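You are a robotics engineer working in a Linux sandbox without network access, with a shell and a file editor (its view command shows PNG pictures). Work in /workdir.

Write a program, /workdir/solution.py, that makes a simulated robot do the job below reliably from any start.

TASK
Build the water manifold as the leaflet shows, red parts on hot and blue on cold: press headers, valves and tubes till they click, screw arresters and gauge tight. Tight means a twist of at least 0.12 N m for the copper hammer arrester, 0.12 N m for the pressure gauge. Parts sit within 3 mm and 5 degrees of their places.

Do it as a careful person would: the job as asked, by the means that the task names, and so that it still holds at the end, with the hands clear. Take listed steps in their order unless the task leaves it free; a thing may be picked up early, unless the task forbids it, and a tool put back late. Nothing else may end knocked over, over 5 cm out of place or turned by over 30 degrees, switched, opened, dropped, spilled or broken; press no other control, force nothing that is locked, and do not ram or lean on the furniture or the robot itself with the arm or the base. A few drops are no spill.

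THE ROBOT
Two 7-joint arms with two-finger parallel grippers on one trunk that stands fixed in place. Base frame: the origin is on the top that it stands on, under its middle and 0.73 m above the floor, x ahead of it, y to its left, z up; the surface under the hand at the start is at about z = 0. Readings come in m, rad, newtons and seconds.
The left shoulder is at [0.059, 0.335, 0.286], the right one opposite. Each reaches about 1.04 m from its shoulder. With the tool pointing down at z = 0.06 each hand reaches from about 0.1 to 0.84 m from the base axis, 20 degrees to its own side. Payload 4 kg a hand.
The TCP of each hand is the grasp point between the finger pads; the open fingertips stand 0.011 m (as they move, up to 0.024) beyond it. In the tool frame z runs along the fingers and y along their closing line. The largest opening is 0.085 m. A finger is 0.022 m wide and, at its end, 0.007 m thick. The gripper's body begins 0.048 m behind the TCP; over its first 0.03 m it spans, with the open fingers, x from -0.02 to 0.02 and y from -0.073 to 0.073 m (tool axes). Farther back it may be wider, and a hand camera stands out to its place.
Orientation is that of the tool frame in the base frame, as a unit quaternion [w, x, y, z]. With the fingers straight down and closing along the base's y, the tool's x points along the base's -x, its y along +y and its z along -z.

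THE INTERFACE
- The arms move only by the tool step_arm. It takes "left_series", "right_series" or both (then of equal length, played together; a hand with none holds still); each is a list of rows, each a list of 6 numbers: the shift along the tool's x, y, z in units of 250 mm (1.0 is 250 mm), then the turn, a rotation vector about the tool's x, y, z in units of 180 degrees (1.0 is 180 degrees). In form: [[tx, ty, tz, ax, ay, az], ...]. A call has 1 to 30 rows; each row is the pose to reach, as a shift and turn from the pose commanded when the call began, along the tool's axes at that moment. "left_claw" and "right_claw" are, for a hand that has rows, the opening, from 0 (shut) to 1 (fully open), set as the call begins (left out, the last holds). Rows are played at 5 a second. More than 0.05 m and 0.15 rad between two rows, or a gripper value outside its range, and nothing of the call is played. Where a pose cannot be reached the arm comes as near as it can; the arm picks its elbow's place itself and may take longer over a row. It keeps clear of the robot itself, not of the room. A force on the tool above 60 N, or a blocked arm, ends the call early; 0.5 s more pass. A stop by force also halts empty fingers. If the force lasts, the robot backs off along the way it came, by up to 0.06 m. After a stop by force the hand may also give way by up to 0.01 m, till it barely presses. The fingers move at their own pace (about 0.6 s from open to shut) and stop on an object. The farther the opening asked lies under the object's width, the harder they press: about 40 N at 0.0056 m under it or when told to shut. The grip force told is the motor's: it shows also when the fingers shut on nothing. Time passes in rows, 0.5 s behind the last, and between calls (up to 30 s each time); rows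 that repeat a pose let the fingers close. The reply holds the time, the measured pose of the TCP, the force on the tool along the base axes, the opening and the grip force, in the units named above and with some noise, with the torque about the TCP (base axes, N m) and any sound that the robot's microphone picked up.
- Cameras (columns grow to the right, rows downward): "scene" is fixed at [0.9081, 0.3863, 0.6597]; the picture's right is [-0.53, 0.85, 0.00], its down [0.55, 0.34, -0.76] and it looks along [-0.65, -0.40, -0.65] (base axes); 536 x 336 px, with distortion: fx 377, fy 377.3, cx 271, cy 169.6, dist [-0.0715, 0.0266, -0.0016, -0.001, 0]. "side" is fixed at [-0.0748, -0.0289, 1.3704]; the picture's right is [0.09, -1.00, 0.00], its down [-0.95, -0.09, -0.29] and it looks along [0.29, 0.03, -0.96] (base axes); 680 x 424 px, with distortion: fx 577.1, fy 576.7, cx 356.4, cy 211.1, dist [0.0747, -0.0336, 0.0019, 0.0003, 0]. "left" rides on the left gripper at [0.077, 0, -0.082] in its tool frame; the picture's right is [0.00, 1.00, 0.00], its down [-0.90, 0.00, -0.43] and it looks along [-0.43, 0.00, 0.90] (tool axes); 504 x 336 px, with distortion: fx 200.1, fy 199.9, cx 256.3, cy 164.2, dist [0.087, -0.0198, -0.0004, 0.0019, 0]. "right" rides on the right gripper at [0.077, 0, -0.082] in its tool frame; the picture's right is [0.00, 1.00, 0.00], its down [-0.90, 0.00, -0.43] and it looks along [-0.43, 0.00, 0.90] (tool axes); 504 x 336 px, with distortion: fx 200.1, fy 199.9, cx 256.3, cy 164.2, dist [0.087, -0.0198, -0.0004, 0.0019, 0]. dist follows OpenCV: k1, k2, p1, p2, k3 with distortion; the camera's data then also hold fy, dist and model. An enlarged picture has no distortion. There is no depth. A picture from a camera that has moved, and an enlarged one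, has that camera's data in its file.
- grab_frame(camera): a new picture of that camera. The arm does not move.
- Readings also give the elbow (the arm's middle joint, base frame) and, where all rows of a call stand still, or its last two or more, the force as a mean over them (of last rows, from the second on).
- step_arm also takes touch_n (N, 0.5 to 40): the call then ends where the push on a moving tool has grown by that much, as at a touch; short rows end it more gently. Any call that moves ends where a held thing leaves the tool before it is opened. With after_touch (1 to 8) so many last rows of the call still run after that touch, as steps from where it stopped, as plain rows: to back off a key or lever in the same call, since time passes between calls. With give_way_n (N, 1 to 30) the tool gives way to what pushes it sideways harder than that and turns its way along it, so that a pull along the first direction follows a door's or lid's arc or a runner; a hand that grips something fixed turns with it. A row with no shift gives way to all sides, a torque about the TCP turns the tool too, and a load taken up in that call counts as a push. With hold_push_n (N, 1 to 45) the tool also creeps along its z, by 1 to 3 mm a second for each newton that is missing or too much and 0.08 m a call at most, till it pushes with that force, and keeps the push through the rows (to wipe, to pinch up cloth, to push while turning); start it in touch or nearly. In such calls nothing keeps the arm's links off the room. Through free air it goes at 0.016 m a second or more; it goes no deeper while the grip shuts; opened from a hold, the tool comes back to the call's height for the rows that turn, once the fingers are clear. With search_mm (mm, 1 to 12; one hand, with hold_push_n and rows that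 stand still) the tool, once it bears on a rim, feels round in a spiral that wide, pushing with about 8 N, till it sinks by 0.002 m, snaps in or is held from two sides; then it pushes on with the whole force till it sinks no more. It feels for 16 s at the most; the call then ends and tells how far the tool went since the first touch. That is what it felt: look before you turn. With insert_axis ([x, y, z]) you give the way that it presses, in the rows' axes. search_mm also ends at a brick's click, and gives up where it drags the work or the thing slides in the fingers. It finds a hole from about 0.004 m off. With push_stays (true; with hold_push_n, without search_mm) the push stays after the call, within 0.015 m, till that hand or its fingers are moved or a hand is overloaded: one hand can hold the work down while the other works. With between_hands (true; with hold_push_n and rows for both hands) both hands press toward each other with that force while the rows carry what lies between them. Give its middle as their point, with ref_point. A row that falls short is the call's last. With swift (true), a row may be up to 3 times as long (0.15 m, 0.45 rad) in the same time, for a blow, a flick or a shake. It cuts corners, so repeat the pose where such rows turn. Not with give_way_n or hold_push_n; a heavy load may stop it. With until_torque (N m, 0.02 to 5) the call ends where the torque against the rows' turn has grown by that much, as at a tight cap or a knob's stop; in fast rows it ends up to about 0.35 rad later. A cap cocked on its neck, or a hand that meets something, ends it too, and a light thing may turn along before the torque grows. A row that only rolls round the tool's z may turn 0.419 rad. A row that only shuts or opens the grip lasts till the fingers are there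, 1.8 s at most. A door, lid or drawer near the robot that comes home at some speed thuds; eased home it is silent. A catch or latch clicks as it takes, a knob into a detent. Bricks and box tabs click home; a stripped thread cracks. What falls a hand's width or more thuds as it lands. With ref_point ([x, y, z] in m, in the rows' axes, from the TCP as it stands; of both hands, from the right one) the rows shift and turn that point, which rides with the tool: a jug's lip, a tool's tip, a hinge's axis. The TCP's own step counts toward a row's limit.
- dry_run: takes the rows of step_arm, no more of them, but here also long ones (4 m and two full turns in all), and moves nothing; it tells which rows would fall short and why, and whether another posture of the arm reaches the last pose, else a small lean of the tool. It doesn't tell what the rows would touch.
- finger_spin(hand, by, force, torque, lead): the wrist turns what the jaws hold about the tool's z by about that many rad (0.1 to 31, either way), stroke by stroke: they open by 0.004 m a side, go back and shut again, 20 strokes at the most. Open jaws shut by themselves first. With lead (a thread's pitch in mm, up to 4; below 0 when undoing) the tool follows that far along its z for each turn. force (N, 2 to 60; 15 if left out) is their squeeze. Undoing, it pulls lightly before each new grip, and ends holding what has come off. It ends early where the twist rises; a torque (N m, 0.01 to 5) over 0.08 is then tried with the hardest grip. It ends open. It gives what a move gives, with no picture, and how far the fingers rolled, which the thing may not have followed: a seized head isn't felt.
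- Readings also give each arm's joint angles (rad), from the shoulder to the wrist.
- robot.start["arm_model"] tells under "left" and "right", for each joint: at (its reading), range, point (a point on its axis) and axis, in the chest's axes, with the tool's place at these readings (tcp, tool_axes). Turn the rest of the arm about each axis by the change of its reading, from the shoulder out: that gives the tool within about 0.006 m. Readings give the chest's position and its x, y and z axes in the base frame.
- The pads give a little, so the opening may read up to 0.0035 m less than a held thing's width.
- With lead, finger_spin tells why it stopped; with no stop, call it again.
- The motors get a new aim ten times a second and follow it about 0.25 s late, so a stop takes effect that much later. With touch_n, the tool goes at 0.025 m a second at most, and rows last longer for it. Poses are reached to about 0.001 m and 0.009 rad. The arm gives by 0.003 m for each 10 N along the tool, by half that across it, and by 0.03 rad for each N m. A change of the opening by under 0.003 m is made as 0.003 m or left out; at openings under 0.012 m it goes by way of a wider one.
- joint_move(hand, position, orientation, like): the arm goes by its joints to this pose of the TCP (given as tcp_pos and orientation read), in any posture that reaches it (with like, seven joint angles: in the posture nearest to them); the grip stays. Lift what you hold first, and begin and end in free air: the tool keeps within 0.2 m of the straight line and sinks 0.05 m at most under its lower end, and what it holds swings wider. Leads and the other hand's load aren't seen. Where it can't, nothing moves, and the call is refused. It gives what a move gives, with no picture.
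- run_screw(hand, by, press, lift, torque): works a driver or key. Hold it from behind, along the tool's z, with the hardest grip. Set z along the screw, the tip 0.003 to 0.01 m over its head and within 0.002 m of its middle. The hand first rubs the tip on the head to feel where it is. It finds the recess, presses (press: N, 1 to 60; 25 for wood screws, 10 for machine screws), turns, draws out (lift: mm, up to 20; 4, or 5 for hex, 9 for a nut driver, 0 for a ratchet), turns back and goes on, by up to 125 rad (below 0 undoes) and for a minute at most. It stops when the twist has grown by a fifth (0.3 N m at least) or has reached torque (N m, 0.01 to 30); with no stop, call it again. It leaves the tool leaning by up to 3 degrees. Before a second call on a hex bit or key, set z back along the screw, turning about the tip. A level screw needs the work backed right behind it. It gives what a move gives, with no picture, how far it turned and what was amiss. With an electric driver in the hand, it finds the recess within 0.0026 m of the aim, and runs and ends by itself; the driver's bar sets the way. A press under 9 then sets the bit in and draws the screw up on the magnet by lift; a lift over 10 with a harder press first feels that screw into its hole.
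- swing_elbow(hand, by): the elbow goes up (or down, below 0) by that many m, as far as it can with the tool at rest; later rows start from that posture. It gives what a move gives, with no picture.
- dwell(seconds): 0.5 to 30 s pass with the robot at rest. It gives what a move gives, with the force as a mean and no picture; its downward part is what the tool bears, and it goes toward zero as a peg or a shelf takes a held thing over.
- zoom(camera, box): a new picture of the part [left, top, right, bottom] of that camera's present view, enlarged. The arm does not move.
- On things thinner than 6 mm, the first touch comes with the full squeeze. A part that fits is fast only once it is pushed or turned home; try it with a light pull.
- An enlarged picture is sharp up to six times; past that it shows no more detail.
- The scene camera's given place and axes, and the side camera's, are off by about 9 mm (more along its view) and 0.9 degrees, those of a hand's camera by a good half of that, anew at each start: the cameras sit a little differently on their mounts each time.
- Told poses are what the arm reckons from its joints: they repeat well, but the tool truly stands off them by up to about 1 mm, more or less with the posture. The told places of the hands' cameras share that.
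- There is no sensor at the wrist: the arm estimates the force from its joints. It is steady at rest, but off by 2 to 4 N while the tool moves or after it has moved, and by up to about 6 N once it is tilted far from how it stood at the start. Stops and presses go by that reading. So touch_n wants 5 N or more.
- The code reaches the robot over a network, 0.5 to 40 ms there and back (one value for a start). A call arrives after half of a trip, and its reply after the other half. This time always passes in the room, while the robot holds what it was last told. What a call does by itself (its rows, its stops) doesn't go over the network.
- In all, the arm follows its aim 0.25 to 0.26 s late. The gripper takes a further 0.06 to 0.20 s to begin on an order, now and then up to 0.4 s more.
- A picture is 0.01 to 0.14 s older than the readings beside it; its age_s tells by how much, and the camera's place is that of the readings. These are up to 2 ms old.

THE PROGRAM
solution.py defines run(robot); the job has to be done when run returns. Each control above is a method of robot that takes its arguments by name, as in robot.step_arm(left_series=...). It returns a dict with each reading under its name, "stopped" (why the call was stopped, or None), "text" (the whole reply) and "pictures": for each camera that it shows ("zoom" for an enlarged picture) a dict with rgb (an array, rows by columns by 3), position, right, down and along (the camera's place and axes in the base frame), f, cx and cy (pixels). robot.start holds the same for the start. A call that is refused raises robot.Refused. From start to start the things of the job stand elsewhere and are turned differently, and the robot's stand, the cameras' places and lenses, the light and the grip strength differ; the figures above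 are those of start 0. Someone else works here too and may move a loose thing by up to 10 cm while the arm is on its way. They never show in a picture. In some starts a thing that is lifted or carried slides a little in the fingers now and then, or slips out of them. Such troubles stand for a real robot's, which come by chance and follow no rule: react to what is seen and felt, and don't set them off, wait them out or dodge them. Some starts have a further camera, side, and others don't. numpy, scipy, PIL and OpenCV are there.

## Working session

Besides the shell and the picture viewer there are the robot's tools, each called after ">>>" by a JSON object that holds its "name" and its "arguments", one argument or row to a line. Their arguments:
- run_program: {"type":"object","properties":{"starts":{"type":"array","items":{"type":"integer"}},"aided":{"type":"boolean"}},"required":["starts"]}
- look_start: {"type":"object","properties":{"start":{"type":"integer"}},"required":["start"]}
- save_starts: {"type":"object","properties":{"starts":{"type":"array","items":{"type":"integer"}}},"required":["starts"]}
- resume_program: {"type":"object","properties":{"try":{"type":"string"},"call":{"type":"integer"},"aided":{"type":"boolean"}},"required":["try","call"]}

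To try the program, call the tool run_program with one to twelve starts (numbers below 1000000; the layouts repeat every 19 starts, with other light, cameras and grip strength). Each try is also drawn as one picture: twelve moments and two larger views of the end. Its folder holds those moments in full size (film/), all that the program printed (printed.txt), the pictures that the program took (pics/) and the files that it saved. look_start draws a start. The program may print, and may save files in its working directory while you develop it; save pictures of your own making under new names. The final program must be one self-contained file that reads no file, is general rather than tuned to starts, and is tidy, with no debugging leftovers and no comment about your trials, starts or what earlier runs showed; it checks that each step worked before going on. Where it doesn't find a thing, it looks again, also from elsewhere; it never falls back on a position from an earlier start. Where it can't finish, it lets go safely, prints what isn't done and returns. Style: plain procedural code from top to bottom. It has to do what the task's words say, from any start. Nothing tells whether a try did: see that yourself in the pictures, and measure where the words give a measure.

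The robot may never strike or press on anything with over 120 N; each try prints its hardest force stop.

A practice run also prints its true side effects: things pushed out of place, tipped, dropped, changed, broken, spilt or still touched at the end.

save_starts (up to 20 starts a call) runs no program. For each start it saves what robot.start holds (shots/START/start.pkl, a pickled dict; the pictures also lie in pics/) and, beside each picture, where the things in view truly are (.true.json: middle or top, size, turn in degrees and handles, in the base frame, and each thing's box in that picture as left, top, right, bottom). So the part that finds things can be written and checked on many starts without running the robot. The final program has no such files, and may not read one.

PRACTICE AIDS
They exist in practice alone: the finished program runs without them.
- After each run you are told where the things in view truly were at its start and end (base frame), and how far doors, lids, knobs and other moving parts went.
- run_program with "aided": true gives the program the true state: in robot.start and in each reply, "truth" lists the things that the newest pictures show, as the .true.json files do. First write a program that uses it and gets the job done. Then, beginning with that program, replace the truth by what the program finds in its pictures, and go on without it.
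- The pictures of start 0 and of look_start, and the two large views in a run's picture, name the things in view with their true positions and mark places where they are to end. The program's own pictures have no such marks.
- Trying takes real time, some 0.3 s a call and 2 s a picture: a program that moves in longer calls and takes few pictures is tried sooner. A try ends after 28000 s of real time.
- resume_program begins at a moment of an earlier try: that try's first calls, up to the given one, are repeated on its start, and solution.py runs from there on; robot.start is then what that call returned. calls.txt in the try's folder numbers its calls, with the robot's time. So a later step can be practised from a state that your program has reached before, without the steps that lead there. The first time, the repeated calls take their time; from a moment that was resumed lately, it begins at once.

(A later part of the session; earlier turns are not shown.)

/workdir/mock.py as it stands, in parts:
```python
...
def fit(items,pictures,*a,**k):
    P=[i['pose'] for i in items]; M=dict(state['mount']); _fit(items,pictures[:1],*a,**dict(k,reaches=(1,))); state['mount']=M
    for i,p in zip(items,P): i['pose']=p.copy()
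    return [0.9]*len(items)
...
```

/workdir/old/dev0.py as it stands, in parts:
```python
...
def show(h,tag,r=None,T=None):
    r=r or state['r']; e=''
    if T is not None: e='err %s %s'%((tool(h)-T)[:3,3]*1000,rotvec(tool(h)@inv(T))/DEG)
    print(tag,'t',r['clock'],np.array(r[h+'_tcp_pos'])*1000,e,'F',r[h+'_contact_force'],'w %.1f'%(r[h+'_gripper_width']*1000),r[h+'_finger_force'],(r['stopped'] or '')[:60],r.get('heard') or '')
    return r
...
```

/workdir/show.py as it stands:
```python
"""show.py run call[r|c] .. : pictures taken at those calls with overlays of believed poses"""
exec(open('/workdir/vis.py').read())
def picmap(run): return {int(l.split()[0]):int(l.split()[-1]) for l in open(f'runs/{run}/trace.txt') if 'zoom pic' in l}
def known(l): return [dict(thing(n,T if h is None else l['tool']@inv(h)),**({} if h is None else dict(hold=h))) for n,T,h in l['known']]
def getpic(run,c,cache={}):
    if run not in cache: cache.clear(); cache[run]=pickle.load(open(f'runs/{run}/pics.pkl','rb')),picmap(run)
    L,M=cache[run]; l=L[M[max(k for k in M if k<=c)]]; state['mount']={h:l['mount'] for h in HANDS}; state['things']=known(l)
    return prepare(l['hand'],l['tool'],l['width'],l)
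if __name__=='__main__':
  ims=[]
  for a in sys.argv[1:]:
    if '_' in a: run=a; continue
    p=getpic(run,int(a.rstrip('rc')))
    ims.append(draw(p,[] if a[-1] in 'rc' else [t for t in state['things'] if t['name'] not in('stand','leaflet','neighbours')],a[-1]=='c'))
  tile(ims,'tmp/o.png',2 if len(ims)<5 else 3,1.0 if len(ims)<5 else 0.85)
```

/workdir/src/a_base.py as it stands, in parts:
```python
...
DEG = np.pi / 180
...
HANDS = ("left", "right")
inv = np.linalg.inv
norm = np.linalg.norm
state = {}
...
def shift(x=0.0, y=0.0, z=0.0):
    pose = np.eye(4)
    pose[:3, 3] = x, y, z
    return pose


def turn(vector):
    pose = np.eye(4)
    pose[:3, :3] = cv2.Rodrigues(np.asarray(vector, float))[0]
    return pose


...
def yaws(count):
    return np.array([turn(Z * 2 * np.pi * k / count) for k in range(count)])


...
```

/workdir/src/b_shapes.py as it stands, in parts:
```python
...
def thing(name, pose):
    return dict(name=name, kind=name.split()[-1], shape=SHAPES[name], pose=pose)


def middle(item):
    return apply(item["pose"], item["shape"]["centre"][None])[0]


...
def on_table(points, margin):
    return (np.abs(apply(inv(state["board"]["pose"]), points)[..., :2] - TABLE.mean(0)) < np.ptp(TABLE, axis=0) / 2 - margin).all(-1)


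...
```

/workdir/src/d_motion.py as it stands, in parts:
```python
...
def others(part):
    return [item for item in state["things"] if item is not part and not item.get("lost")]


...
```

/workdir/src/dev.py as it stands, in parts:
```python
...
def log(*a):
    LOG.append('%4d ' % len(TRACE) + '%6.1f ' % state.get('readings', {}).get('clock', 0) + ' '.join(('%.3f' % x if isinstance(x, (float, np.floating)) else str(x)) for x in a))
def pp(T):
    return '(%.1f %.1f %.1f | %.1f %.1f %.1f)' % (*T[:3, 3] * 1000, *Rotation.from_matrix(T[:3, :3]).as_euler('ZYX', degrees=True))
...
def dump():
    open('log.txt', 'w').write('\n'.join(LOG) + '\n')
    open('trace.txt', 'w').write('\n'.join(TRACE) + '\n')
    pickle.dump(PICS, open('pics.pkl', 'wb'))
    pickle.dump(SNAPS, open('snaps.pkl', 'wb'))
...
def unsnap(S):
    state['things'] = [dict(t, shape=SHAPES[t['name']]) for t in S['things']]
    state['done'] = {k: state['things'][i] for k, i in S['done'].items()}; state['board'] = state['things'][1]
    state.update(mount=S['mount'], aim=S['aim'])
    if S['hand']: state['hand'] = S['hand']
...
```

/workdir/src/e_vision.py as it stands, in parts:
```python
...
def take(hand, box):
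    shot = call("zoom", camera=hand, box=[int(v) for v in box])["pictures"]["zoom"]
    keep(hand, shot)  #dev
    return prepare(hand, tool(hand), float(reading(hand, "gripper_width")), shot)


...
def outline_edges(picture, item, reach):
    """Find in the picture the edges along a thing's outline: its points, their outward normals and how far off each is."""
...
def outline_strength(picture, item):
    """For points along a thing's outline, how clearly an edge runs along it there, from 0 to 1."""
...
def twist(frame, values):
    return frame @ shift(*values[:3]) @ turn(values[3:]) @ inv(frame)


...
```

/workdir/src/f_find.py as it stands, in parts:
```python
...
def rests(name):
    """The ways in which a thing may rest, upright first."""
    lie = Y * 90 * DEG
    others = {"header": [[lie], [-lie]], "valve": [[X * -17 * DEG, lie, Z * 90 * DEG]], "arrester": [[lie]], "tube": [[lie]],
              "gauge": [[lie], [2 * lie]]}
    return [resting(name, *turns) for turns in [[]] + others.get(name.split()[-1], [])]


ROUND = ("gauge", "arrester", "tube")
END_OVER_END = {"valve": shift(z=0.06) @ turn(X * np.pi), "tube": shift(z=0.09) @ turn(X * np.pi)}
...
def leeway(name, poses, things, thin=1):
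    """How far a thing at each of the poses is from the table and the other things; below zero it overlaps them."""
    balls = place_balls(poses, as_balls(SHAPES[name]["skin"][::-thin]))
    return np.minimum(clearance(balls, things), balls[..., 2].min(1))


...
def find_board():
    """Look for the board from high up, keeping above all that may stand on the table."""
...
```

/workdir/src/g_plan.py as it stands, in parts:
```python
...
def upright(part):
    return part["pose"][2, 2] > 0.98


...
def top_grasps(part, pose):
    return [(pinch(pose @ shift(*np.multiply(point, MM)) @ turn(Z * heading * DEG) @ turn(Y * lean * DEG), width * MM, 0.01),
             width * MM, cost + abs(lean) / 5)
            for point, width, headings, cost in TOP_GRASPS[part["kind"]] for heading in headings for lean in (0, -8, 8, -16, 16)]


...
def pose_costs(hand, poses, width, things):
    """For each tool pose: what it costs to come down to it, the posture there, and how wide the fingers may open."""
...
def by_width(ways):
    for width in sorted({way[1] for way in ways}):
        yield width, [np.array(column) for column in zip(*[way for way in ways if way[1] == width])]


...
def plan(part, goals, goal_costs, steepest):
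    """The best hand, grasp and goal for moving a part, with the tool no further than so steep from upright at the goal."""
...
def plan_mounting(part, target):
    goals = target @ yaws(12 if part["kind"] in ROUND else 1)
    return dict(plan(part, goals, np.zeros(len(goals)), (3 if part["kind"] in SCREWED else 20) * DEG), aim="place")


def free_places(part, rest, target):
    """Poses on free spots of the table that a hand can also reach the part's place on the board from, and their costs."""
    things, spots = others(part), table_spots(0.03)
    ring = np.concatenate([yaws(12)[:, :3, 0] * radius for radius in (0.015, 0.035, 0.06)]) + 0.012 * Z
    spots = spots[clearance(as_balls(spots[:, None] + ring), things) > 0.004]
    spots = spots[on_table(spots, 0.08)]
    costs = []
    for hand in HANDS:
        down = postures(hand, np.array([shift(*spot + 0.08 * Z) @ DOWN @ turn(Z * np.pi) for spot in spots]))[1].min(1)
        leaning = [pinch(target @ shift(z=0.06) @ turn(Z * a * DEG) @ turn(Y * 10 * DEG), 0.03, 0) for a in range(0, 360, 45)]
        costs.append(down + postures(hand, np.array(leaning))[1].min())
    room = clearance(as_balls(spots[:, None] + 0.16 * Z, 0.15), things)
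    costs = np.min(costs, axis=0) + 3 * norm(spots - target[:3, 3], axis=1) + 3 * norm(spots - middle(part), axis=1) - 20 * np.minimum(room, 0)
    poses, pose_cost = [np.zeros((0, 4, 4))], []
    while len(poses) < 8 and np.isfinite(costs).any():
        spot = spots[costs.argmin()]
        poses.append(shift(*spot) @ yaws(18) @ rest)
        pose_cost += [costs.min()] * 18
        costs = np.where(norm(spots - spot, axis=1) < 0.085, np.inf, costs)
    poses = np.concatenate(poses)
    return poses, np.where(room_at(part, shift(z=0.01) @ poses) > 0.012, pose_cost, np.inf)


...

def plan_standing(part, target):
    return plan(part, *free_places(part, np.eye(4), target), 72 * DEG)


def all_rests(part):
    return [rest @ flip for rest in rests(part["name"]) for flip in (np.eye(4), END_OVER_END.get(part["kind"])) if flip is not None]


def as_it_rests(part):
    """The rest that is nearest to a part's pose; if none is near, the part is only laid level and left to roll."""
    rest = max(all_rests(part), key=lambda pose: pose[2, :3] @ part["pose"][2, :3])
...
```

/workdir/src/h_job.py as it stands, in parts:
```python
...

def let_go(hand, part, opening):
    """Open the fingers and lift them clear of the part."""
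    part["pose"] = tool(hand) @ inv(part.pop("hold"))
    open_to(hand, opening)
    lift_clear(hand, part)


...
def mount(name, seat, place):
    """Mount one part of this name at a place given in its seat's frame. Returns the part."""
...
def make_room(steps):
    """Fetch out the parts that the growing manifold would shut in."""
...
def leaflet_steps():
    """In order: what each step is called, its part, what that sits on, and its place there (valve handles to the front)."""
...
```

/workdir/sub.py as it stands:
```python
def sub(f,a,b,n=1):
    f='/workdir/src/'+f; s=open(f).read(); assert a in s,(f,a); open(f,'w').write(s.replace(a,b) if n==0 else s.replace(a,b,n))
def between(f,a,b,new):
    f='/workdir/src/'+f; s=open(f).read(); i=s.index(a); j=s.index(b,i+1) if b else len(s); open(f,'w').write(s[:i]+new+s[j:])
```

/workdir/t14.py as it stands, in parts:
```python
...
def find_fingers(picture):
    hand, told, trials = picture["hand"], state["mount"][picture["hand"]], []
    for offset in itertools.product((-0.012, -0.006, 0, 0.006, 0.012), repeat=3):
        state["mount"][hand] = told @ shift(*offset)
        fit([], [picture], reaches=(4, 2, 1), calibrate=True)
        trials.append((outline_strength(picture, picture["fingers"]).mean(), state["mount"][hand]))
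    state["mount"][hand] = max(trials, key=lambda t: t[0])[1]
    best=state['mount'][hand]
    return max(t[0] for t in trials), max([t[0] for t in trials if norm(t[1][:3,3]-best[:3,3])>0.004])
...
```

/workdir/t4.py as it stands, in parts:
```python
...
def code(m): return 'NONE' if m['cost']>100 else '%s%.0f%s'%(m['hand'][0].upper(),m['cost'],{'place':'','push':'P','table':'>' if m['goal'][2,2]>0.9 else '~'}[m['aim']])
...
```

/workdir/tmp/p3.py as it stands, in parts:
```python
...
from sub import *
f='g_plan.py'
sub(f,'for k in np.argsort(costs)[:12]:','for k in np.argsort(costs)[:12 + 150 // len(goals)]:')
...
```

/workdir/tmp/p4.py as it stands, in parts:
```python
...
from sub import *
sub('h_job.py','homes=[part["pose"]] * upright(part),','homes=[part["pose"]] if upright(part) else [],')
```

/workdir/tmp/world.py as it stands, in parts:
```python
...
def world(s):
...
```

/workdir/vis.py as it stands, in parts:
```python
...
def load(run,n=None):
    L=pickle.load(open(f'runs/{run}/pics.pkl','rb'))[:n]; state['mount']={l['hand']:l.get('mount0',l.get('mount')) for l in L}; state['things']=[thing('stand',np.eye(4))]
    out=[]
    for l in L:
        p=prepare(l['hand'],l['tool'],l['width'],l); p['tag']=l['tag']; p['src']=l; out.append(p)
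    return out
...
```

View /workdir/tmp/o.png

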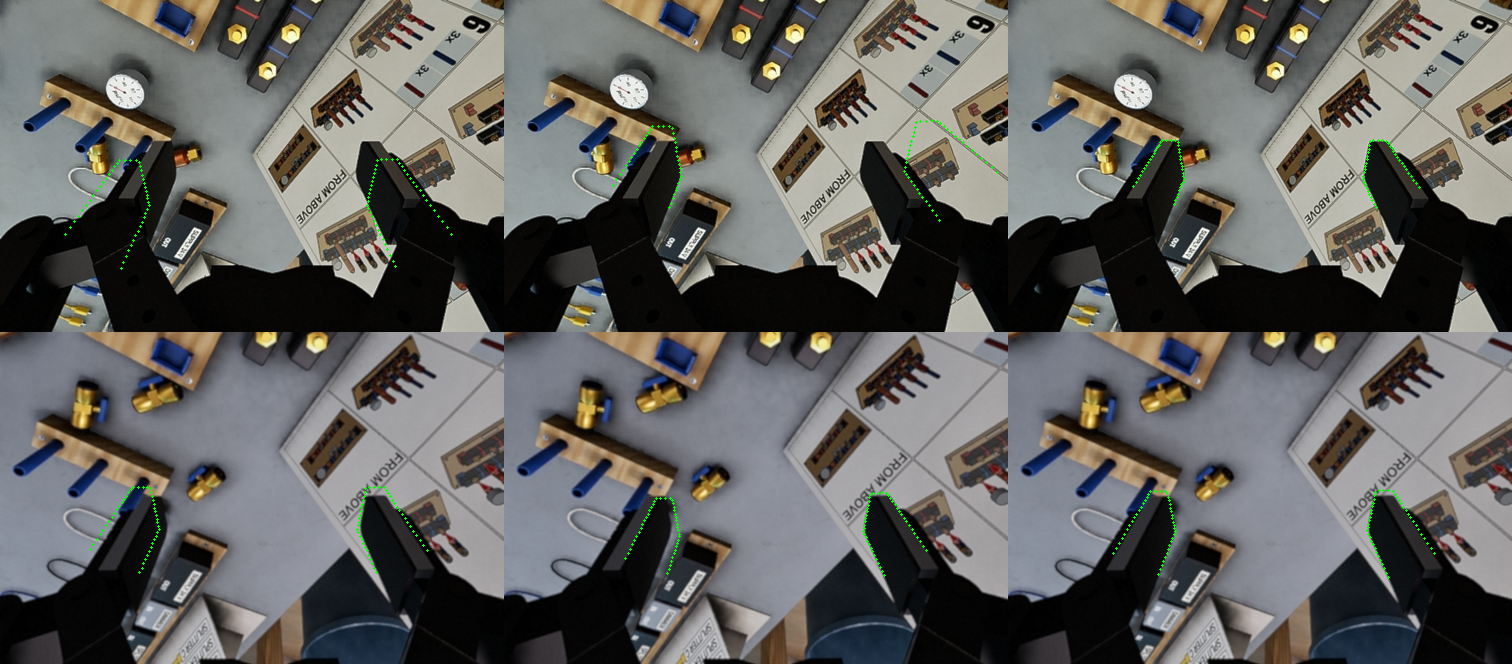

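```bash
cd /workdir && python - <<'E'
s=open('t14.py').read()
s=s.replace("itertools.product((-0.012, -0.006, 0, 0.006, 0.012), repeat=3)","itertools.product(*[np.arange(-k, k + 1) * 0.006 for k in (2, 2, 4)])")
s=s.replace('trials.append((outline_strength(picture, picture["fingers"]).mean(),','trials.append((np.mean(np.abs(outline_edges(picture, picture["fingers"], 0.004)[2]) < 0.0005) + outline_strength(picture, picture["fingers"]).mean(),')
open('t14.py','w').write(s)
E
(timeout 570 python t14.py $(cd runs; ls -d 025_* 022_start[269] ) > tmp/a.txt 2>&1 &  timeout 570 python t14.py $(cd runs; ls -d 023_* 022_start1[23]) > tmp/b.txt 2>&1; wait); cat tmp/a.txt tmp/b.txt
```

```text
start2 | 1.39/1.38 told 7.9 now 4.2 | 1.45/1.18 told12.5 now 0.4 | 0.98 b 0.7 m[1.  0.1] f[0.85 0.9 ] 5s
start6 | 1.59/1.39 told 5.6 now 0.7 | 1.46/1.32 told 4.2 now 0.4 | 0.95 b 0.4 m[0.4 0.9] f[0.9  0.91] 4s
start9 | 1.48/1.23 told 7.2 now 0.7 | 1.44/1.32 told 4.6 now 0.4 | 0.97 b 0.4 m[2.  0.9] f[0.9  0.87] 4s
start5003 | 1.48/1.31 told 6.7 now 1.0 | 1.47/1.41 told10.9 now 0.6 | 0.97 b 0.2 m[0.4 0.5] f[0.89 0.85] 4s
start5010 | 1.50/1.37 told 3.3 now 0.7 | 1.52/1.33 told 2.4 now 0.8 | 0.99 b 0.4 m[0.4 0.7] f[0.9  0.89] 4s
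start5011 | 1.46/1.34 told 6.7 now 1.4 | 1.42/1.35 told 5.6 now 1.0 | 0.98 b 0.1 m[1.6 0.4] f[0.91 0.91] 4s
start5012 | 1.45/1.32 told 5.6 now 0.7 | 1.46/1.28 told 5.8 now 1.6 | 0.99 b 0.4 m[0.4 1.7] f[0.94 0.9 ] 4s
start5013 | 1.51/1.16 told 7.7 now 0.8 | 1.52/1.37 told 5.7 now 0.8 | 0.99 b 0.3 m[0.6 0.7] f[0.87 0.85] 4s
start5014 | 1.56/1.38 told10.1 now 0.7 | 1.45/1.39 told 5.4 now 0.8 | 1.00 b 0.1 m[0.7 1.2] f[0.88 0.82] 4s
start5015 | 1.52/1.29 told 8.5 now 0.8 | 1.60/1.39 told 0.0 now 5.5 | 0.94 b 0.9 m[0.3 5.4] f[0.86 0.9 ] 4s
start5016 | 1.40/1.25 told 7.0 now 1.1 | 1.39/1.33 told 7.2 now 1.4 | 0.99 b 1.0 m[1.4 0.6] f[0.88 0.82] 4s
start5017 | 1.56/1.36 told 6.2 now13.3 | 1.45/1.40 told 5.9 now 1.7 | 0.99 b 0.5 m[12.8  1.5] f[0.89 0.84] 3s
start5018 | 1.54/1.37 told 6.4 now 0.9 | 1.34/1.32 told 3.1 now 3.5 | 0.99 b 0.4 m[0.7 2. ] f[0.8 0.7] 4s
start5019 | 1.59/1.41 told 8.6 now 1.2 | 1.50/1.33 told 4.8 now 2.8 | 0.95 b 1.0 m[0.2 0.5] f[0.89 0.92] 3s
start5022 | 1.52/1.27 told 2.9 now 0.8 | 1.43/1.31 told 3.9 now 1.6 | 0.95 b 0.3 m[0.4 1.1] f[0.9  0.82] 3s
start12 | 1.42/1.18 told 6.4 now 1.0 | 1.47/1.28 told 6.9 now 1.4 | 0.99 b 0.4 m[0.9 1. ] f[0.82 0.85] 4s
start13 | 1.38/1.30 told 9.3 now 2.0 | 1.43/1.25 told16.4 now 2.5 | 0.96 b 1.2 m[0.9 1.3] f[0.89 0.85] 4s
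start1 | 1.46/1.44 told13.2 now 0.5 | 1.48/1.29 told23.8 now 2.0 | 0.99 b 0.1 m[0.5 0.5] f[0.79 0.92] 4s
start10 | 1.55/1.36 told 4.2 now 1.1 | 1.44/1.26 told 3.9 now 1.8 | 0.99 b 0.0 m[1.1 1.9] f[0.87 0.85] 4s
start11 | 1.45/1.25 told11.7 now 0.7 | 1.31/1.29 told 6.6 now 4.5 | 0.99 b 0.6 m[0.2 0.7] f[0.88 0.87] 4s
start14 | 1.46/1.34 told10.8 now 1.2 | 1.42/1.31 told 5.6 now 1.9 | 0.98 b 0.2 m[1.3 1.8] f[0.86 0.9 ] 4s
start16 | 1.41/1.31 told13.0 now 2.6 | 1.38/1.38 told 5.2 now 1.6 | 0.98 b 0.4 m[0.1 1. ] f[0.94 0.82] 4s
start17 | 1.52/1.13 told 8.5 now 0.6 | 1.37/1.24 told 5.3 now 7.0 | 1.00 b 0.6 m[0.8 2.6] f[0.87 0.72] 4s
start18 | 1.48/1.33 told 4.2 now 2.2 | 1.48/1.27 told 0.0 now 1.8 | 0.97 b 0.1 m[1.3 1.8] f[0.87 0.93] 4s
start3 | 1.47/1.21 told10.0 now 0.9 | 1.55/1.37 told 1.9 now 1.1 | 0.98 b 0.2 m[0.1 1. ] f[0.86 0.88] 4s
start5 | 1.49/1.28 told 9.3 now 1.1 | 1.54/1.31 told 9.5 now 1.1 | 0.97 b 0.3 m[0.4 0.6] f[0.87 0.93] 4s
start7 | 1.44/1.20 told 5.1 now 0.7 | 1.33/1.30 told10.7 now 4.5 | 0.99 b 0.3 m[2.4 0.9] f[0.72 0.77] 3s
start8 | 1.57/1.38 told10.4 now 0.4 | 1.46/1.27 told 4.7 now 1.1 | 0.99 b 0.3 m[0.1 1. ] f[0.84 0.76] 4s
```

```bash
cd /workdir && sed -n '/^def look_round/,$p' src/f_find.py | head -45; cat > tmp/t.py <<'E'
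exec(open('/workdir/show.py').read().split("if __name__")[0])
for run,c in (('025_start5015',364),('025_start5012',458)):
    S=[s for s in map(pickle.loads,pickle.load(open(f'runs/{run}/snaps.pkl','rb'))) if s['call']<=c and not s.get('extra')][-1]
    unsnap(S); state['readings']=S['readings']
    part=[t for t in state['things'] if t['name']=='red valve' and upright(t)][0]
    _,_,seat,place=[s for s in leaflet_steps() if s[0]=='red valve 1'][0]; target=state['done'][seat]['pose']@place
    print(pp(part['pose']),plan_mounting(part,target)['cost'])
    for hand in HANDS:
      for width,(holds_,_,extra) in by_width(top_grasps(part,np.eye(4))):
        print(hand,width,'extra',extra,'\n   place',pose_costs(hand,target@holds_,width,others(part))[0],'\n   pick',pose_costs(hand,part['pose']@holds_,width,others(part))[0])
E
python tmp/t.py
```

```text
def look_round(distance, places):
    """Pictures of places round the board (x, y in its frame), each by the hand on that side, else by the other."""
    pictures, left_over = [], []
    for hand in HANDS:
        used = []
        for x, y in left_over + [(x, y * SIDE[hand]) for x, y in places]:
            more = view(hand, apply(state["board"]["pose"], np.array([[x, y, 0]]))[0], distance, used)
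            left_over = left_over + [(x, y)] * (not more and hand == "left")
            pictures += more
        pictures.append(take(hand, (60, 130, 444, 336)))
    return pictures


def survey():
    """Find all the things, and from the same pictures how the hand cameras sit on their mounts."""
    state["board"] = board = find_board()
    state["things"] += [board, thing("neighbours", board["pose"])]
    unknown = [dict(pose=board["pose"], shape=shape(block((-300, 400), (-500, 400), (0, 105)))),
               dict(pose=board["pose"] @ LEAFLET_PLACE, shape=shape(block((-10, 150), (-300, 300), (0, 308))))]
    wanted = {"red rack": 1, "blue rack": 1, "arrester": 2, "blue header": 1, "red header": 1, "red valve": 3, "blue valve": 3, "gauge": 1}
    pictures, found = [], [board]
    for number, (distance, places, least) in enumerate(SURVEY_VIEWS):
        state["things"] += unknown
        pictures += look_round(distance, places)
        del state["things"][-len(unknown):]
        fit(found, pictures, reaches=(2.5, 1.5, 1) if number else (12, 8, 5, 3, 2, 1.5), calibrate=True)
        if not number:
            state["things"].append(find_leaflet(pictures))
            log("leaflet", pp(inv(board["pose"]) @ state["things"][-1]["pose"]))  #dev
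        for bar in (0.5, least):
            for name in [name for name in wanted if wanted[name]]:
                for item in detect(name, wanted[name], pictures, table_spots(), bar):
                    item["loose"] = item["kind"] != "rack"
                    state["things"].append(item)
                    found.append(item)
                    wanted[name] -= 1
            fit(found, pictures, reaches=(2.5, 1.5, 1), calibrate=True)
        log("survey", pp(board["pose"]), [pp(state["mount"][h]) for h in HANDS], wanted)  #dev
        if not any(wanted.values()):
            break
    for rack in [item for item in found if item["kind"] == "rack"]:
        rack["shape"] = SHAPES["rack"]
        state["things"] += [dict(thing(rack["name"].replace("rack", "tube"), rack["pose"] @ shift(x * MM, 0, 0.006)), loose=True)
                            for x in RACK_SLOTS]
(133.5 615.6 -0.0 | 20.0 0.0 0.0) inf
left 0.0254 extra [5.  6.6 6.6 8.2 8.2 5.  6.6 6.6 8.2 8.2] 
   place [inf inf inf inf inf inf inf inf inf inf] 
   pick [0.105 0.162 0.09  0.49  0.085 0.105 0.09  0.162 0.085 0.49 ]
left 0.037899999999999996 extra [0.  1.6 1.6 3.2 3.2 0.  1.6 1.6 3.2 3.2] 
   place [  inf   inf   inf 0.584   inf   inf   inf   inf   inf 0.584] 
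   pick [0.104 0.258 0.171   inf 0.164 0.104 0.119 0.258 0.13    inf]
right 0.0254 extra [5.  6.6 6.6 8.2 8.2 5.  6.6 6.6 8.2 8.2] 
   place [inf inf inf inf inf inf inf inf inf inf] 
   pick [inf inf inf inf inf inf inf inf inf inf]
right 0.037899999999999996 extra [0.  1.6 1.6 3.2 3.2 0.  1.6 1.6 3.2 3.2] 
   place [  inf   inf 1.041   inf   inf   inf 1.112   inf   inf   inf] 
   pick [inf inf inf inf inf inf inf inf inf inf]
(134.9 587.2 0.0 | -40.0 0.0 0.0) inf
left 0.0254 extra [5.  6.6 6.6 8.2 8.2 5.  6.6 6.6 8.2 8.2] 
   place [inf inf inf inf inf inf inf inf inf inf] 
   pick [0.105 0.135 0.466 0.164 0.994 0.105 0.466 0.135 0.994 0.164]
left 0.037899999999999996 extra [0.  1.6 1.6 3.2 3.2 0.  1.6 1.6 3.2 3.2] 
   place [  inf 2.059   inf 0.553   inf   inf   inf 2.059   inf 0.553] 
   pick [0.185   inf 0.089   inf 0.192 0.185 0.089   inf 0.086   inf]
right 0.0254 extra [5.  6.6 6.6 8.2 8.2 5.  6.6 6.6 8.2 8.2] 
   place [inf inf inf inf inf inf inf inf inf inf] 
   pick [inf inf inf inf inf inf inf inf inf inf]
right 0.037899999999999996 extra [0.  1.6 1.6 3.2 3.2 0.  1.6 1.6 3.2 3.2] 
   place [  inf   inf 1.028   inf   inf   inf 1.1     inf   inf   inf] 
   pick [inf inf inf inf inf inf inf inf inf inf]
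```

```bash
cd /workdir && python - <<'E'
from sub import *
sub('g_plan.py','''def plan_standing(part, target):
    return plan(part, *free_places(part, np.eye(4), target), 72 * DEG)
''','''def plan_standing(part, target):
    """Stand a part up where a hand can take it in a way that also suits its place."""
    goals, costs = free_places(part, np.eye(4), target)
    things, later = others(part), [np.full(len(goals), 20.0)]
    for hand, (width, (holds, _, extras)) in itertools.product(HANDS, by_width(top_grasps(part, np.eye(4)))):
        if part["kind"] not in ROUND:
            extras = extras + pose_costs(hand, target @ holds, width, things)[0]
            later += [extras[k] + pose_costs(hand, goals @ holds[k], width, things)[0] for k in np.argsort(extras)[:4] if extras[k] < 20]
    return plan(part, goals, costs + np.min(later, axis=0) - np.min(later, initial=20), 72 * DEG)
''')
sub('g_plan.py','''    poses, pose_cost = [np.zeros((0, 4, 4))], []
''','''    costs += sum(5 * (norm(spots - spot, axis=1) < 0.06) for spot, slant in part.get("stays", []) if abs(slant - rest[2, 2]) < 0.3)
    poses, pose_cost = [np.zeros((0, 4, 4))], []
''')
sub('h_job.py','''    let_go(hand, part, opening)
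    part["pose"] = goal
''','''    let_go(hand, part, opening)
    part["pose"] = goal
    part.setdefault("stays", []).append((middle(part) * [1, 1, 0], goal[2, 2]))
''')
sub('f_find.py','''        pictures.append(take(hand, (60, 130, 444, 336)))
    return pictures


def survey():
    """Find all the things, and from the same pictures how the hand cameras sit on their mounts."""
    state["board"] = board = find_board()
''','''    return pictures


def finger_pictures():
    return [take(hand, (60, 130, 444, 336)) for hand in HANDS]


def find_fingers(hand, pictures):
    """Place a camera on its mount by the finger pads in its pictures, trying from all round where it is told to be."""
    told, trials = state["mount"][hand], []
    for steps in itertools.product(range(-2, 3), range(-2, 3), range(-4, 5)):
        state["mount"][hand] = told @ shift(*np.multiply(steps, 0.006))
        fit([], pictures, reaches=(4, 2, 1), calibrate=True)
        score = sum(np.mean(np.abs(outline_edges(picture, picture["fingers"], 0.004)[2]) < 0.0005)
                    + outline_strength(picture, picture["fingers"]).mean() for picture in pictures)
        trials.append((score - 0.01 * norm((inv(told) @ state["mount"][hand])[:3, 3] / [0.004, 0.004, 0.008]) ** 2, state["mount"][hand]))
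    state["mount"][hand] = max(trials, key=lambda trial: trial[0])[1]


def calibrate_cameras(board, pictures, fingers):
    """Find how the hand cameras sit on their mounts: by the fingers first, then till the board lines up in all pictures."""
    for hand in HANDS:
        find_fingers(hand, [picture for picture in fingers if picture["hand"] == hand])
    log("fingers", [pp(state["mount"][h]) for h in HANDS])  #dev
    pose, mounts, trials = board["pose"], state["mount"], []
    for offset in np.r_[np.zeros((1, 3)), 0.02 * yaws(6)[:, :3, 0]]:
        board["pose"], state["mount"] = shift(*offset) @ pose, dict(mounts)
        share = fit([board], pictures + fingers, reaches=(30, 24, 18, 12, 8, 5, 3, 2, 1.5), calibrate=True)[0]
        trials.append((share, board["pose"], state["mount"]))
        log("calibration", share, pp(board["pose"]))  #dev
        if share > 0.9:
            break
    _, board["pose"], state["mount"] = max(trials, key=lambda trial: trial[0])


def survey():
    """Find all the things, and from the same pictures how the hand cameras sit on their mounts."""
    fingers = finger_pictures()
    state["board"] = board = find_board()
''')
sub('f_find.py','''        fit(found, pictures, reaches=(2.5, 1.5, 1) if number else (12, 8, 5, 3, 2, 1.5), calibrate=True)
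        if not number:
''','''        fingers += finger_pictures()
        if not number:
            calibrate_cameras(board, pictures, fingers)
''')
sub('f_find.py','''            fit(found, pictures, reaches=(2.5, 1.5, 1), calibrate=True)
''','''            fit(found, pictures + fingers, reaches=(2.5, 1.5, 1), calibrate=True)
''')
E
cat t4.py; sed -n 1,200p mock.py
```

```text
exec(open('/workdir/vis.py').read())
exec(open('/workdir/tmp/world.py').read())
def code(m): return 'NONE' if m['cost']>100 else '%s%.0f%s'%(m['hand'][0].upper(),m['cost'],{'place':'','push':'P','table':'>' if m['goal'][2,2]>0.9 else '~'}[m['aim']])
def carry_out(part,m,seat):
    line.append(part['name'][0]+part['kind'][0]+code(m)); part['pose']=m['goal']; state['hand']=m['hand']; part['loose']=m['aim']!='place'
snap=lambda *a:0
if __name__=='__main__':
  for s in map(int,sys.argv[1:]):
    world(s); state.pop('hand',None); line=[]; t0=time.time(); done={'board':state['board']}
    make_room(leaflet_steps()); line.append('|')
    for label,name,seat,place in leaflet_steps():
        try: done[label]=mount(name,done[seat],place)
        except Trouble as e:
            line.append('FAIL(%s)'%label*any(t.get('loose') and t['name']==name for t in state['things'])); done[label]=thing(name,done[seat]['pose']@place); state['things'].append(done[label])
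    print(s,' '.join(line),'%.0fs'%(time.time()-t0),flush=True)
"""mock.py start seed p : run the job code on a crude kinematic stand-in (catches Python errors and planning dead ends only)"""
exec(open('/workdir/vis.py').read())
exec(open('/workdir/tmp/world.py').read())
import random
s,seed,PDROP=int(sys.argv[1]),int(sys.argv[2]),float(sys.argv[3]); rnd=random.Random(seed)
S=pickle.load(open(f'shots/{s}/start.pkl','rb')); SHOT=pickle.load(open('runs/017_start0/pics.pkl','rb'))[40]
class Robot:
    class Refused(Exception): pass
    start=S
    def __init__(s_): s_.r={k:v for k,v in S.items() if k.startswith(('left_','right_','clock'))}; s_.n=0
    def put(s_,h,T,j):
        s_.r.update({h+'_tcp_pos':list(T[:3,3]),h+'_orientation':list(np.roll(Rotation.from_matrix(T[:3,:3]).as_quat(),1)),h+'_joint angles':list(j)})
    def reply(s_,**k): s_.r['clock']+=2; return dict(dict(s_.r,stopped=None,text='',heard=None),**k)
    def slip(s_,h):
        p=[t for t in state['things'] if 'hold' in t]
        if p and s_.r[h+'_gripper_width']>0.005 and rnd.random()<PDROP:
            s_.r[h+'_gripper_width']=0.0; p[0]['dropped']=True; return 'the held thing left the tool'
    def step_arm(s_,**a):
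        h='left' if 'left_series' in a else 'right'; rows=np.array(a[h+'_series']); assert len(rows)<=30
        d=np.diff(np.r_[np.zeros((1,6)),rows],axis=0); assert norm(d[:,:3],axis=1).max()*.25<=0.05 and norm(d[:,3:],axis=1).max()*np.pi<=0.15
        T=tool(h)@shift(*rows[-1,:3]*.25)@turn(rows[-1,3:]*np.pi)
        if 'touch_n' in a and any('hold' in t for t in state['things']) and T[2,3]<tool(h)[2,3]-0.01: T[2,3]+=0.008
        (j,),(c,)=nearest_postures(h,T,reading(h,'joint angles')); s_.put(h,T,j if np.isfinite(c) else (print('OUT OF REACH',h,pp(T),LOG[-1][:150]),reading(h,'joint angles'))[1])
        if h+'_claw' in a:
            s_.r[h+'_gripper_width']=a[h+'_claw']*.085 or (CUR.get('width',0) if not any('hold' in t for t in state['things']) and CUR.get('gripping') else 0); return s_.reply()
        return s_.reply(heard='snap' if a.get('hold_push_n',0)>20 and rnd.random()<0.8 else None,stopped=None if len(a)>1 else s_.slip(h))
    def joint_move(s_,hand,position,orientation,like):
        T=shift(*position); T[:3,:3]=Rotation.from_quat(np.roll(orientation,-1)).as_matrix(); s_.put(hand,T,like); return s_.reply(stopped=s_.slip(hand))
    def zoom(s_,camera,box): return dict(pictures=dict(zoom=dict(rgb=SHOT['rgb'],f=SHOT['f'],cx=SHOT['cx'],cy=SHOT['cy'])),stopped=None,text='')
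    def finger_spin(s_,hand,**a): s_.r[hand+'_gripper_width']+=0.008; return s_.reply(stopped='the twist reached the torque asked')
    def dwell(s_,**a): return s_.reply()
CUR={}; keep=lambda *a:0; dump=lambda:0
_grip,_fit,_measure,_recognise=grip,fit,measure,recognise
def grip(hand,part,grasp,m):
    CUR.update(width=m['width'],gripping=True)
    try: _grip(hand,part,grasp,m)
    finally: CUR['gripping']=False
def fit(items,pictures,*a,**k):
    P=[i['pose'] for i in items]; M=dict(state['mount']); _fit(items,pictures[:1],*a,**dict(k,reaches=(1,))); state['mount']=M
    for i,p in zip(items,P): i['pose']=p.copy()
    return [0.9]*len(items)
def measure(hand,part):
    _measure(hand,part); part['pose']=part['pose']@turn(Z*rnd.choice([0,0,0.1])*(part['kind']=='valve' and not part['loose'])); return True
def recognise(part,pictures,spots,least):
    if rnd.random()<0.3: return None
    for _ in range(300):
        T=shift(*rnd.choice(spots))@turn(Z*rnd.random()*6.28)@rnd.choice(rests(part['name'])[1:])
        if leeway(part['name'],T[None],others(part))[0]>-0.0005 and on_table(T[:3,3][None],0.04)[0]: return dict(thing(part['name'],T),rating=rnd.random())
def survey():
    things=state['things']; saved=dict(state); world(s); saved.update(things=state['things'],board=state['board']); state.update(saved)
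t0=time.time(); run(Robot())
print(s,len(TRACE),'calls',len(state['done'])-1,'done','%.0fs'%(time.time()-t0)); open(f'tmp/mock{s}.txt','w').write('\n'.join(LOG))
```

```bash
cd /workdir && cat tmp/world.py; cat > t15.py <<'E'
"""t15.py pdrop start:seed .. : planner Monte Carlo with jitter, drops and flipped valves"""
exec(open('/workdir/t4.py').read().split("if __name__")[0])
PD=float(sys.argv[1])
def jitter(T,s=1): return shift(*rng.normal(0,0.001*s,2))@twist(shift(*T[:3,3]),[0,0,0,0,0,rng.normal(0,1.5*DEG)])@T
def carry_out(part,m,seat):
    line.append(part['name'][0]+part['kind'][0]+code(m)); state['hand']=m['hand']
    if m['aim']!='push' and rng.random()<PD:
        a,b=middle(part),m['goal'][:3,3]
        for _ in range(500):
            c=a+rng.random()*(b-a)+rng.normal(0,0.04,3); R=rests(part['name'])[1:]
            T=shift(*c[:2])@turn(Z*rng.random()*6.28)@R[rng.integers(len(R))]
            if leeway(part['name'],T[None],others(part))[0]>-0.0005 and on_table(T[:3,3][None],0.04)[0]:
                part['pose']=T; part['flip']=part['kind']=='valve' and rng.random()<0.4; line[-1]+='!'; return
    part['pose']=m['goal']; part['loose']=m['aim']!='place'
    if m['aim']=='place' and part.pop('flip',False): part['loose']=True; part['pose']=m['goal']@END_OVER_END['valve']; line[-1]+='^'
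    if m['aim']=='table': part.setdefault("stays", []).append((middle(part) * [1, 1, 0], m['goal'][2, 2])); part['pose']=jitter(part['pose'])
for a in sys.argv[2:]:
    s,seed=map(int,a.split(':')); rng=np.random.default_rng(seed*100+s)
    world(s); state.pop('hand',None); line=[]; t0=time.time(); done={'board':state['board']}
    for t in state['things']:
        if t.get('loose') and t['kind']!='tube': t['pose']=jitter(t['pose'],0.5)
    make_room(leaflet_steps()); line.append('|'); n=0
    for label,name,seat,place in leaflet_steps():
        k=len(line)
        try: done[label]=mount(name,done[seat],place)
        except Trouble as e:
            bad=[t for t in state['things'] if t.get('loose') and t['name']==name]
            line.append('FAIL(%s)'%label*bool(bad)); done[label]=thing(name,done[seat]['pose']@place); state['things'].append(done[label])
            if bad: pickle.dump([{k:v for k,v in t.items() if k!='shape'} for t in state['things']],open(f'tmp/fail_{s}_{seed}.pkl','wb')); state['things']=[t for t in state['things'] if t is not bad[0]]
        n=max(n,len(line)-k)
    print(a,'max',n,'moves',len(line),' '.join(line),'%.0fs'%(time.time()-t0),flush=True)
E
(timeout 575 python t15.py 0 15:0 15:1 15:2 15:3 12:0 > tmp/a.txt 2>&1 &  timeout 575 python t15.py 0 18:0 18:1 18:2 18:3 13:0 > tmp/b.txt 2>&1; wait); cat tmp/a.txt tmp/b.txt
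```

```text
SIDEFLIP={}
def world(s):
    T=truth(s); yb=[t['centre'][1] for t in T if t['name']=='red tube'][0]-0.315
    B=thing('board',shift(0.285,yb)); state['board']=B
    W=[thing('stand',np.eye(4)),B,thing('leaflet',B['pose']@pickle.load(open(f'/workdir/tmp/leaf{s%19}.pkl','rb'))),thing('neighbours',B['pose'])]
    for c,y in (('red',0.315),('blue',-0.315)):
        W.append(thing('rack',shift(0.3,yb+y))); W+=[dict(thing(c+' tube',shift(0.3+x/1000,yb+y,0.006)),loose=True) for x in RACK_SLOTS]
    for t in T:
        n=t['name']; c=np.array(t['centre']); a=t['yaw']*DEG
        if 'tube' in n: continue
        if 'header' in n:
            name=('red' if 'hot' in n else 'blue')+' header'
            R=rests(name)[0] if c[2]>0.02 else rests(name)[1+SIDEFLIP.get(s,0)]
            pose=turn(Z*(a+np.pi/2))@R
        elif 'valve' in n:
            name=n.split()[0]+' valve'; pose=rests(name)[1]; h=pose[:3,0]; pose=turn(Z*(a-np.arctan2(h[1],h[0])))@pose
        elif 'gauge' in n: name='gauge'; pose=np.eye(4)
        else: name='arrester'; pose=np.eye(4) if c[2]>0.03 else turn(Z*a)@rests(name)[1]
        it=dict(thing(name,pose),loose=True); m=middle(it); it['pose']=shift(*(c-m)[:2])@pose; W.append(it)
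    state['things']=W; return B['pose']
15:0 max 3 moves 30 | bhL0 rhL7> rhL3 ggR2 aaR5> aaL1 aaL2> aaL1 bvL14P bvL4> bvL0 bvL8~ bvL2> bvL1 bvL3> bvL1 rvL7~ rvL4> rvR4 rvL3> rvL2 rvL3> rvL1 btL0 btL0 btL0 rtL1 rtL1 rtL0 39s
15:1 max 3 moves 29 bvL6> | bhL0 rhL5> rhL3 ggR2 aaR5> aaL1 aaL2> aaL1 bvL1 bvL8~ bvL2> bvL1 bvL3> bvL1 rvL7~ rvL4> rvR4 rvL3> rvL2 rvL3> rvL1 btL0 btL0 btL0 rtL1 rtL1 rtL0 30s
15:2 max 3 moves 30 | bhL0 rhL4> rhL3 ggR2 aaR5> aaL1 aaL2> aaL1 bvR13~ bvL3> bvL0 bvL8~ bvL2> bvL1 bvL3> bvL1 rvL7~ rvL4> rvR4 rvL3> rvL2 rvL3> rvL1 btL0 btL0 btL0 rtL1 rtL1 rtL0 43s
15:3 max 3 moves 30 | bhL0 rhL7> rhL3 ggR2 aaR7> aaL1 aaL2> aaL1 bvL15P bvL6> bvL0 bvL8~ bvL2> bvL1 bvL3> bvL0 rvL7~ rvL4> rvR4 rvL3> rvL2 rvL3> rvL1 btL0 btL0 btL0 rtL1 rtL1 rtL0 45s
12:0 max 3 moves 28 | bhL0 rhR1 ggR0 aaR2> aaR0 aaL4> aaL0 bvR4> bvL1 bvL3> bvL0 bvL3> bvL1 rvL8~ rvL3> rvR1 rvR7~ rvR3> rvR0 rvL4> rvR1 btR0 btR1 btL1 rtL0 rtL0 rtL0 44s
18:0 max 4 moves 30 rvL16P | bhL0 rhL10 ggL0 aaR5> aaL1 aaL8> aaL1 bvL8> bvL0 bvL3> bvL1 bvL8~ bvL3> bvL0 rvL7~ rvL7~ rvL3> rvL4 rvL2> rvL2 rvL2> rvL1 btL0 btL0 btL0 rtL1 rtL1 rtL0 35s
18:1 max 3 moves 30 rvL16P | bhL0 rhL9 ggL0 aaR5> aaL1 aaL7~ aaL2> aaL1 bvL8> bvL0 bvL3> bvL1 bvL8~ bvL3> bvL0 rvL7~ rvR8> rvR3 rvL3> rvL2 rvL2> rvL0 btL0 btL0 btL0 rtL1 rtL1 rtL0 36s
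18:2 max 4 moves 31 rvL16P | bhL0 rhL9 ggL0 aaR5> aaL1 aaL7~ aaL2> aaL1 bvL9> bvL0 bvL3> bvL1 bvL8~ bvL3> bvL0 rvL7~ rvL7~ rvL3> rvL4 rvL2> rvL2 rvL2> rvL1 btL0 btL0 btL0 rtL1 rtL1 rtL0 43s
18:3 max 4 moves 31 rvL16P | bhL0 rhL10 ggL0 aaR5> aaL1 aaL7~ aaL2> aaL1 bvL8> bvL0 bvL3> bvL1 bvL8~ bvL4> bvL0 rvL7~ rvL7~ rvL3> rvL4 rvL2> rvL2 rvL2> rvL1 btL0 btL0 btL0 rtL1 rtL1 rtL0 43s
13:0 max 3 moves 29 rvR9~ | bhR0 rhR5> rhR0 ggR0 aaR12~ aaL2> aaL0 aaL2> aaL0 bvL7> bvL1 bvL3> bvL0 bvL8~ bvL2> bvL1 rvL3> rvR1 rvL4> rvR1  btR0 btR1 btL1 rtL0 rtL0 rtL0 45s
```

```bash
cd /workdir; ls; wc -l src/*.py
```

```text
ba.py
errs.py
exp
geo.py
mk.py
mock.py
old
pics
runs
shots
show.py
solution.py
src
start0
sub.py
t1.py
t10.py
t11.py
t12.py
t13.py
t14.py
t15.py
t2.py
t3.py
t4.py
t5.py
t6.py
t7.py
t8.py
t9.py
tile.py
tmp
truths.py
vis.py
    63 src/a_base.py
   173 src/b_shapes.py
    66 src/c_kin.py
   219 src/d_motion.py
    58 src/dev.py
   268 src/e_vision.py
   295 src/f_find.py
   267 src/g_plan.py
   476 src/h_job.py
  1885 total
```

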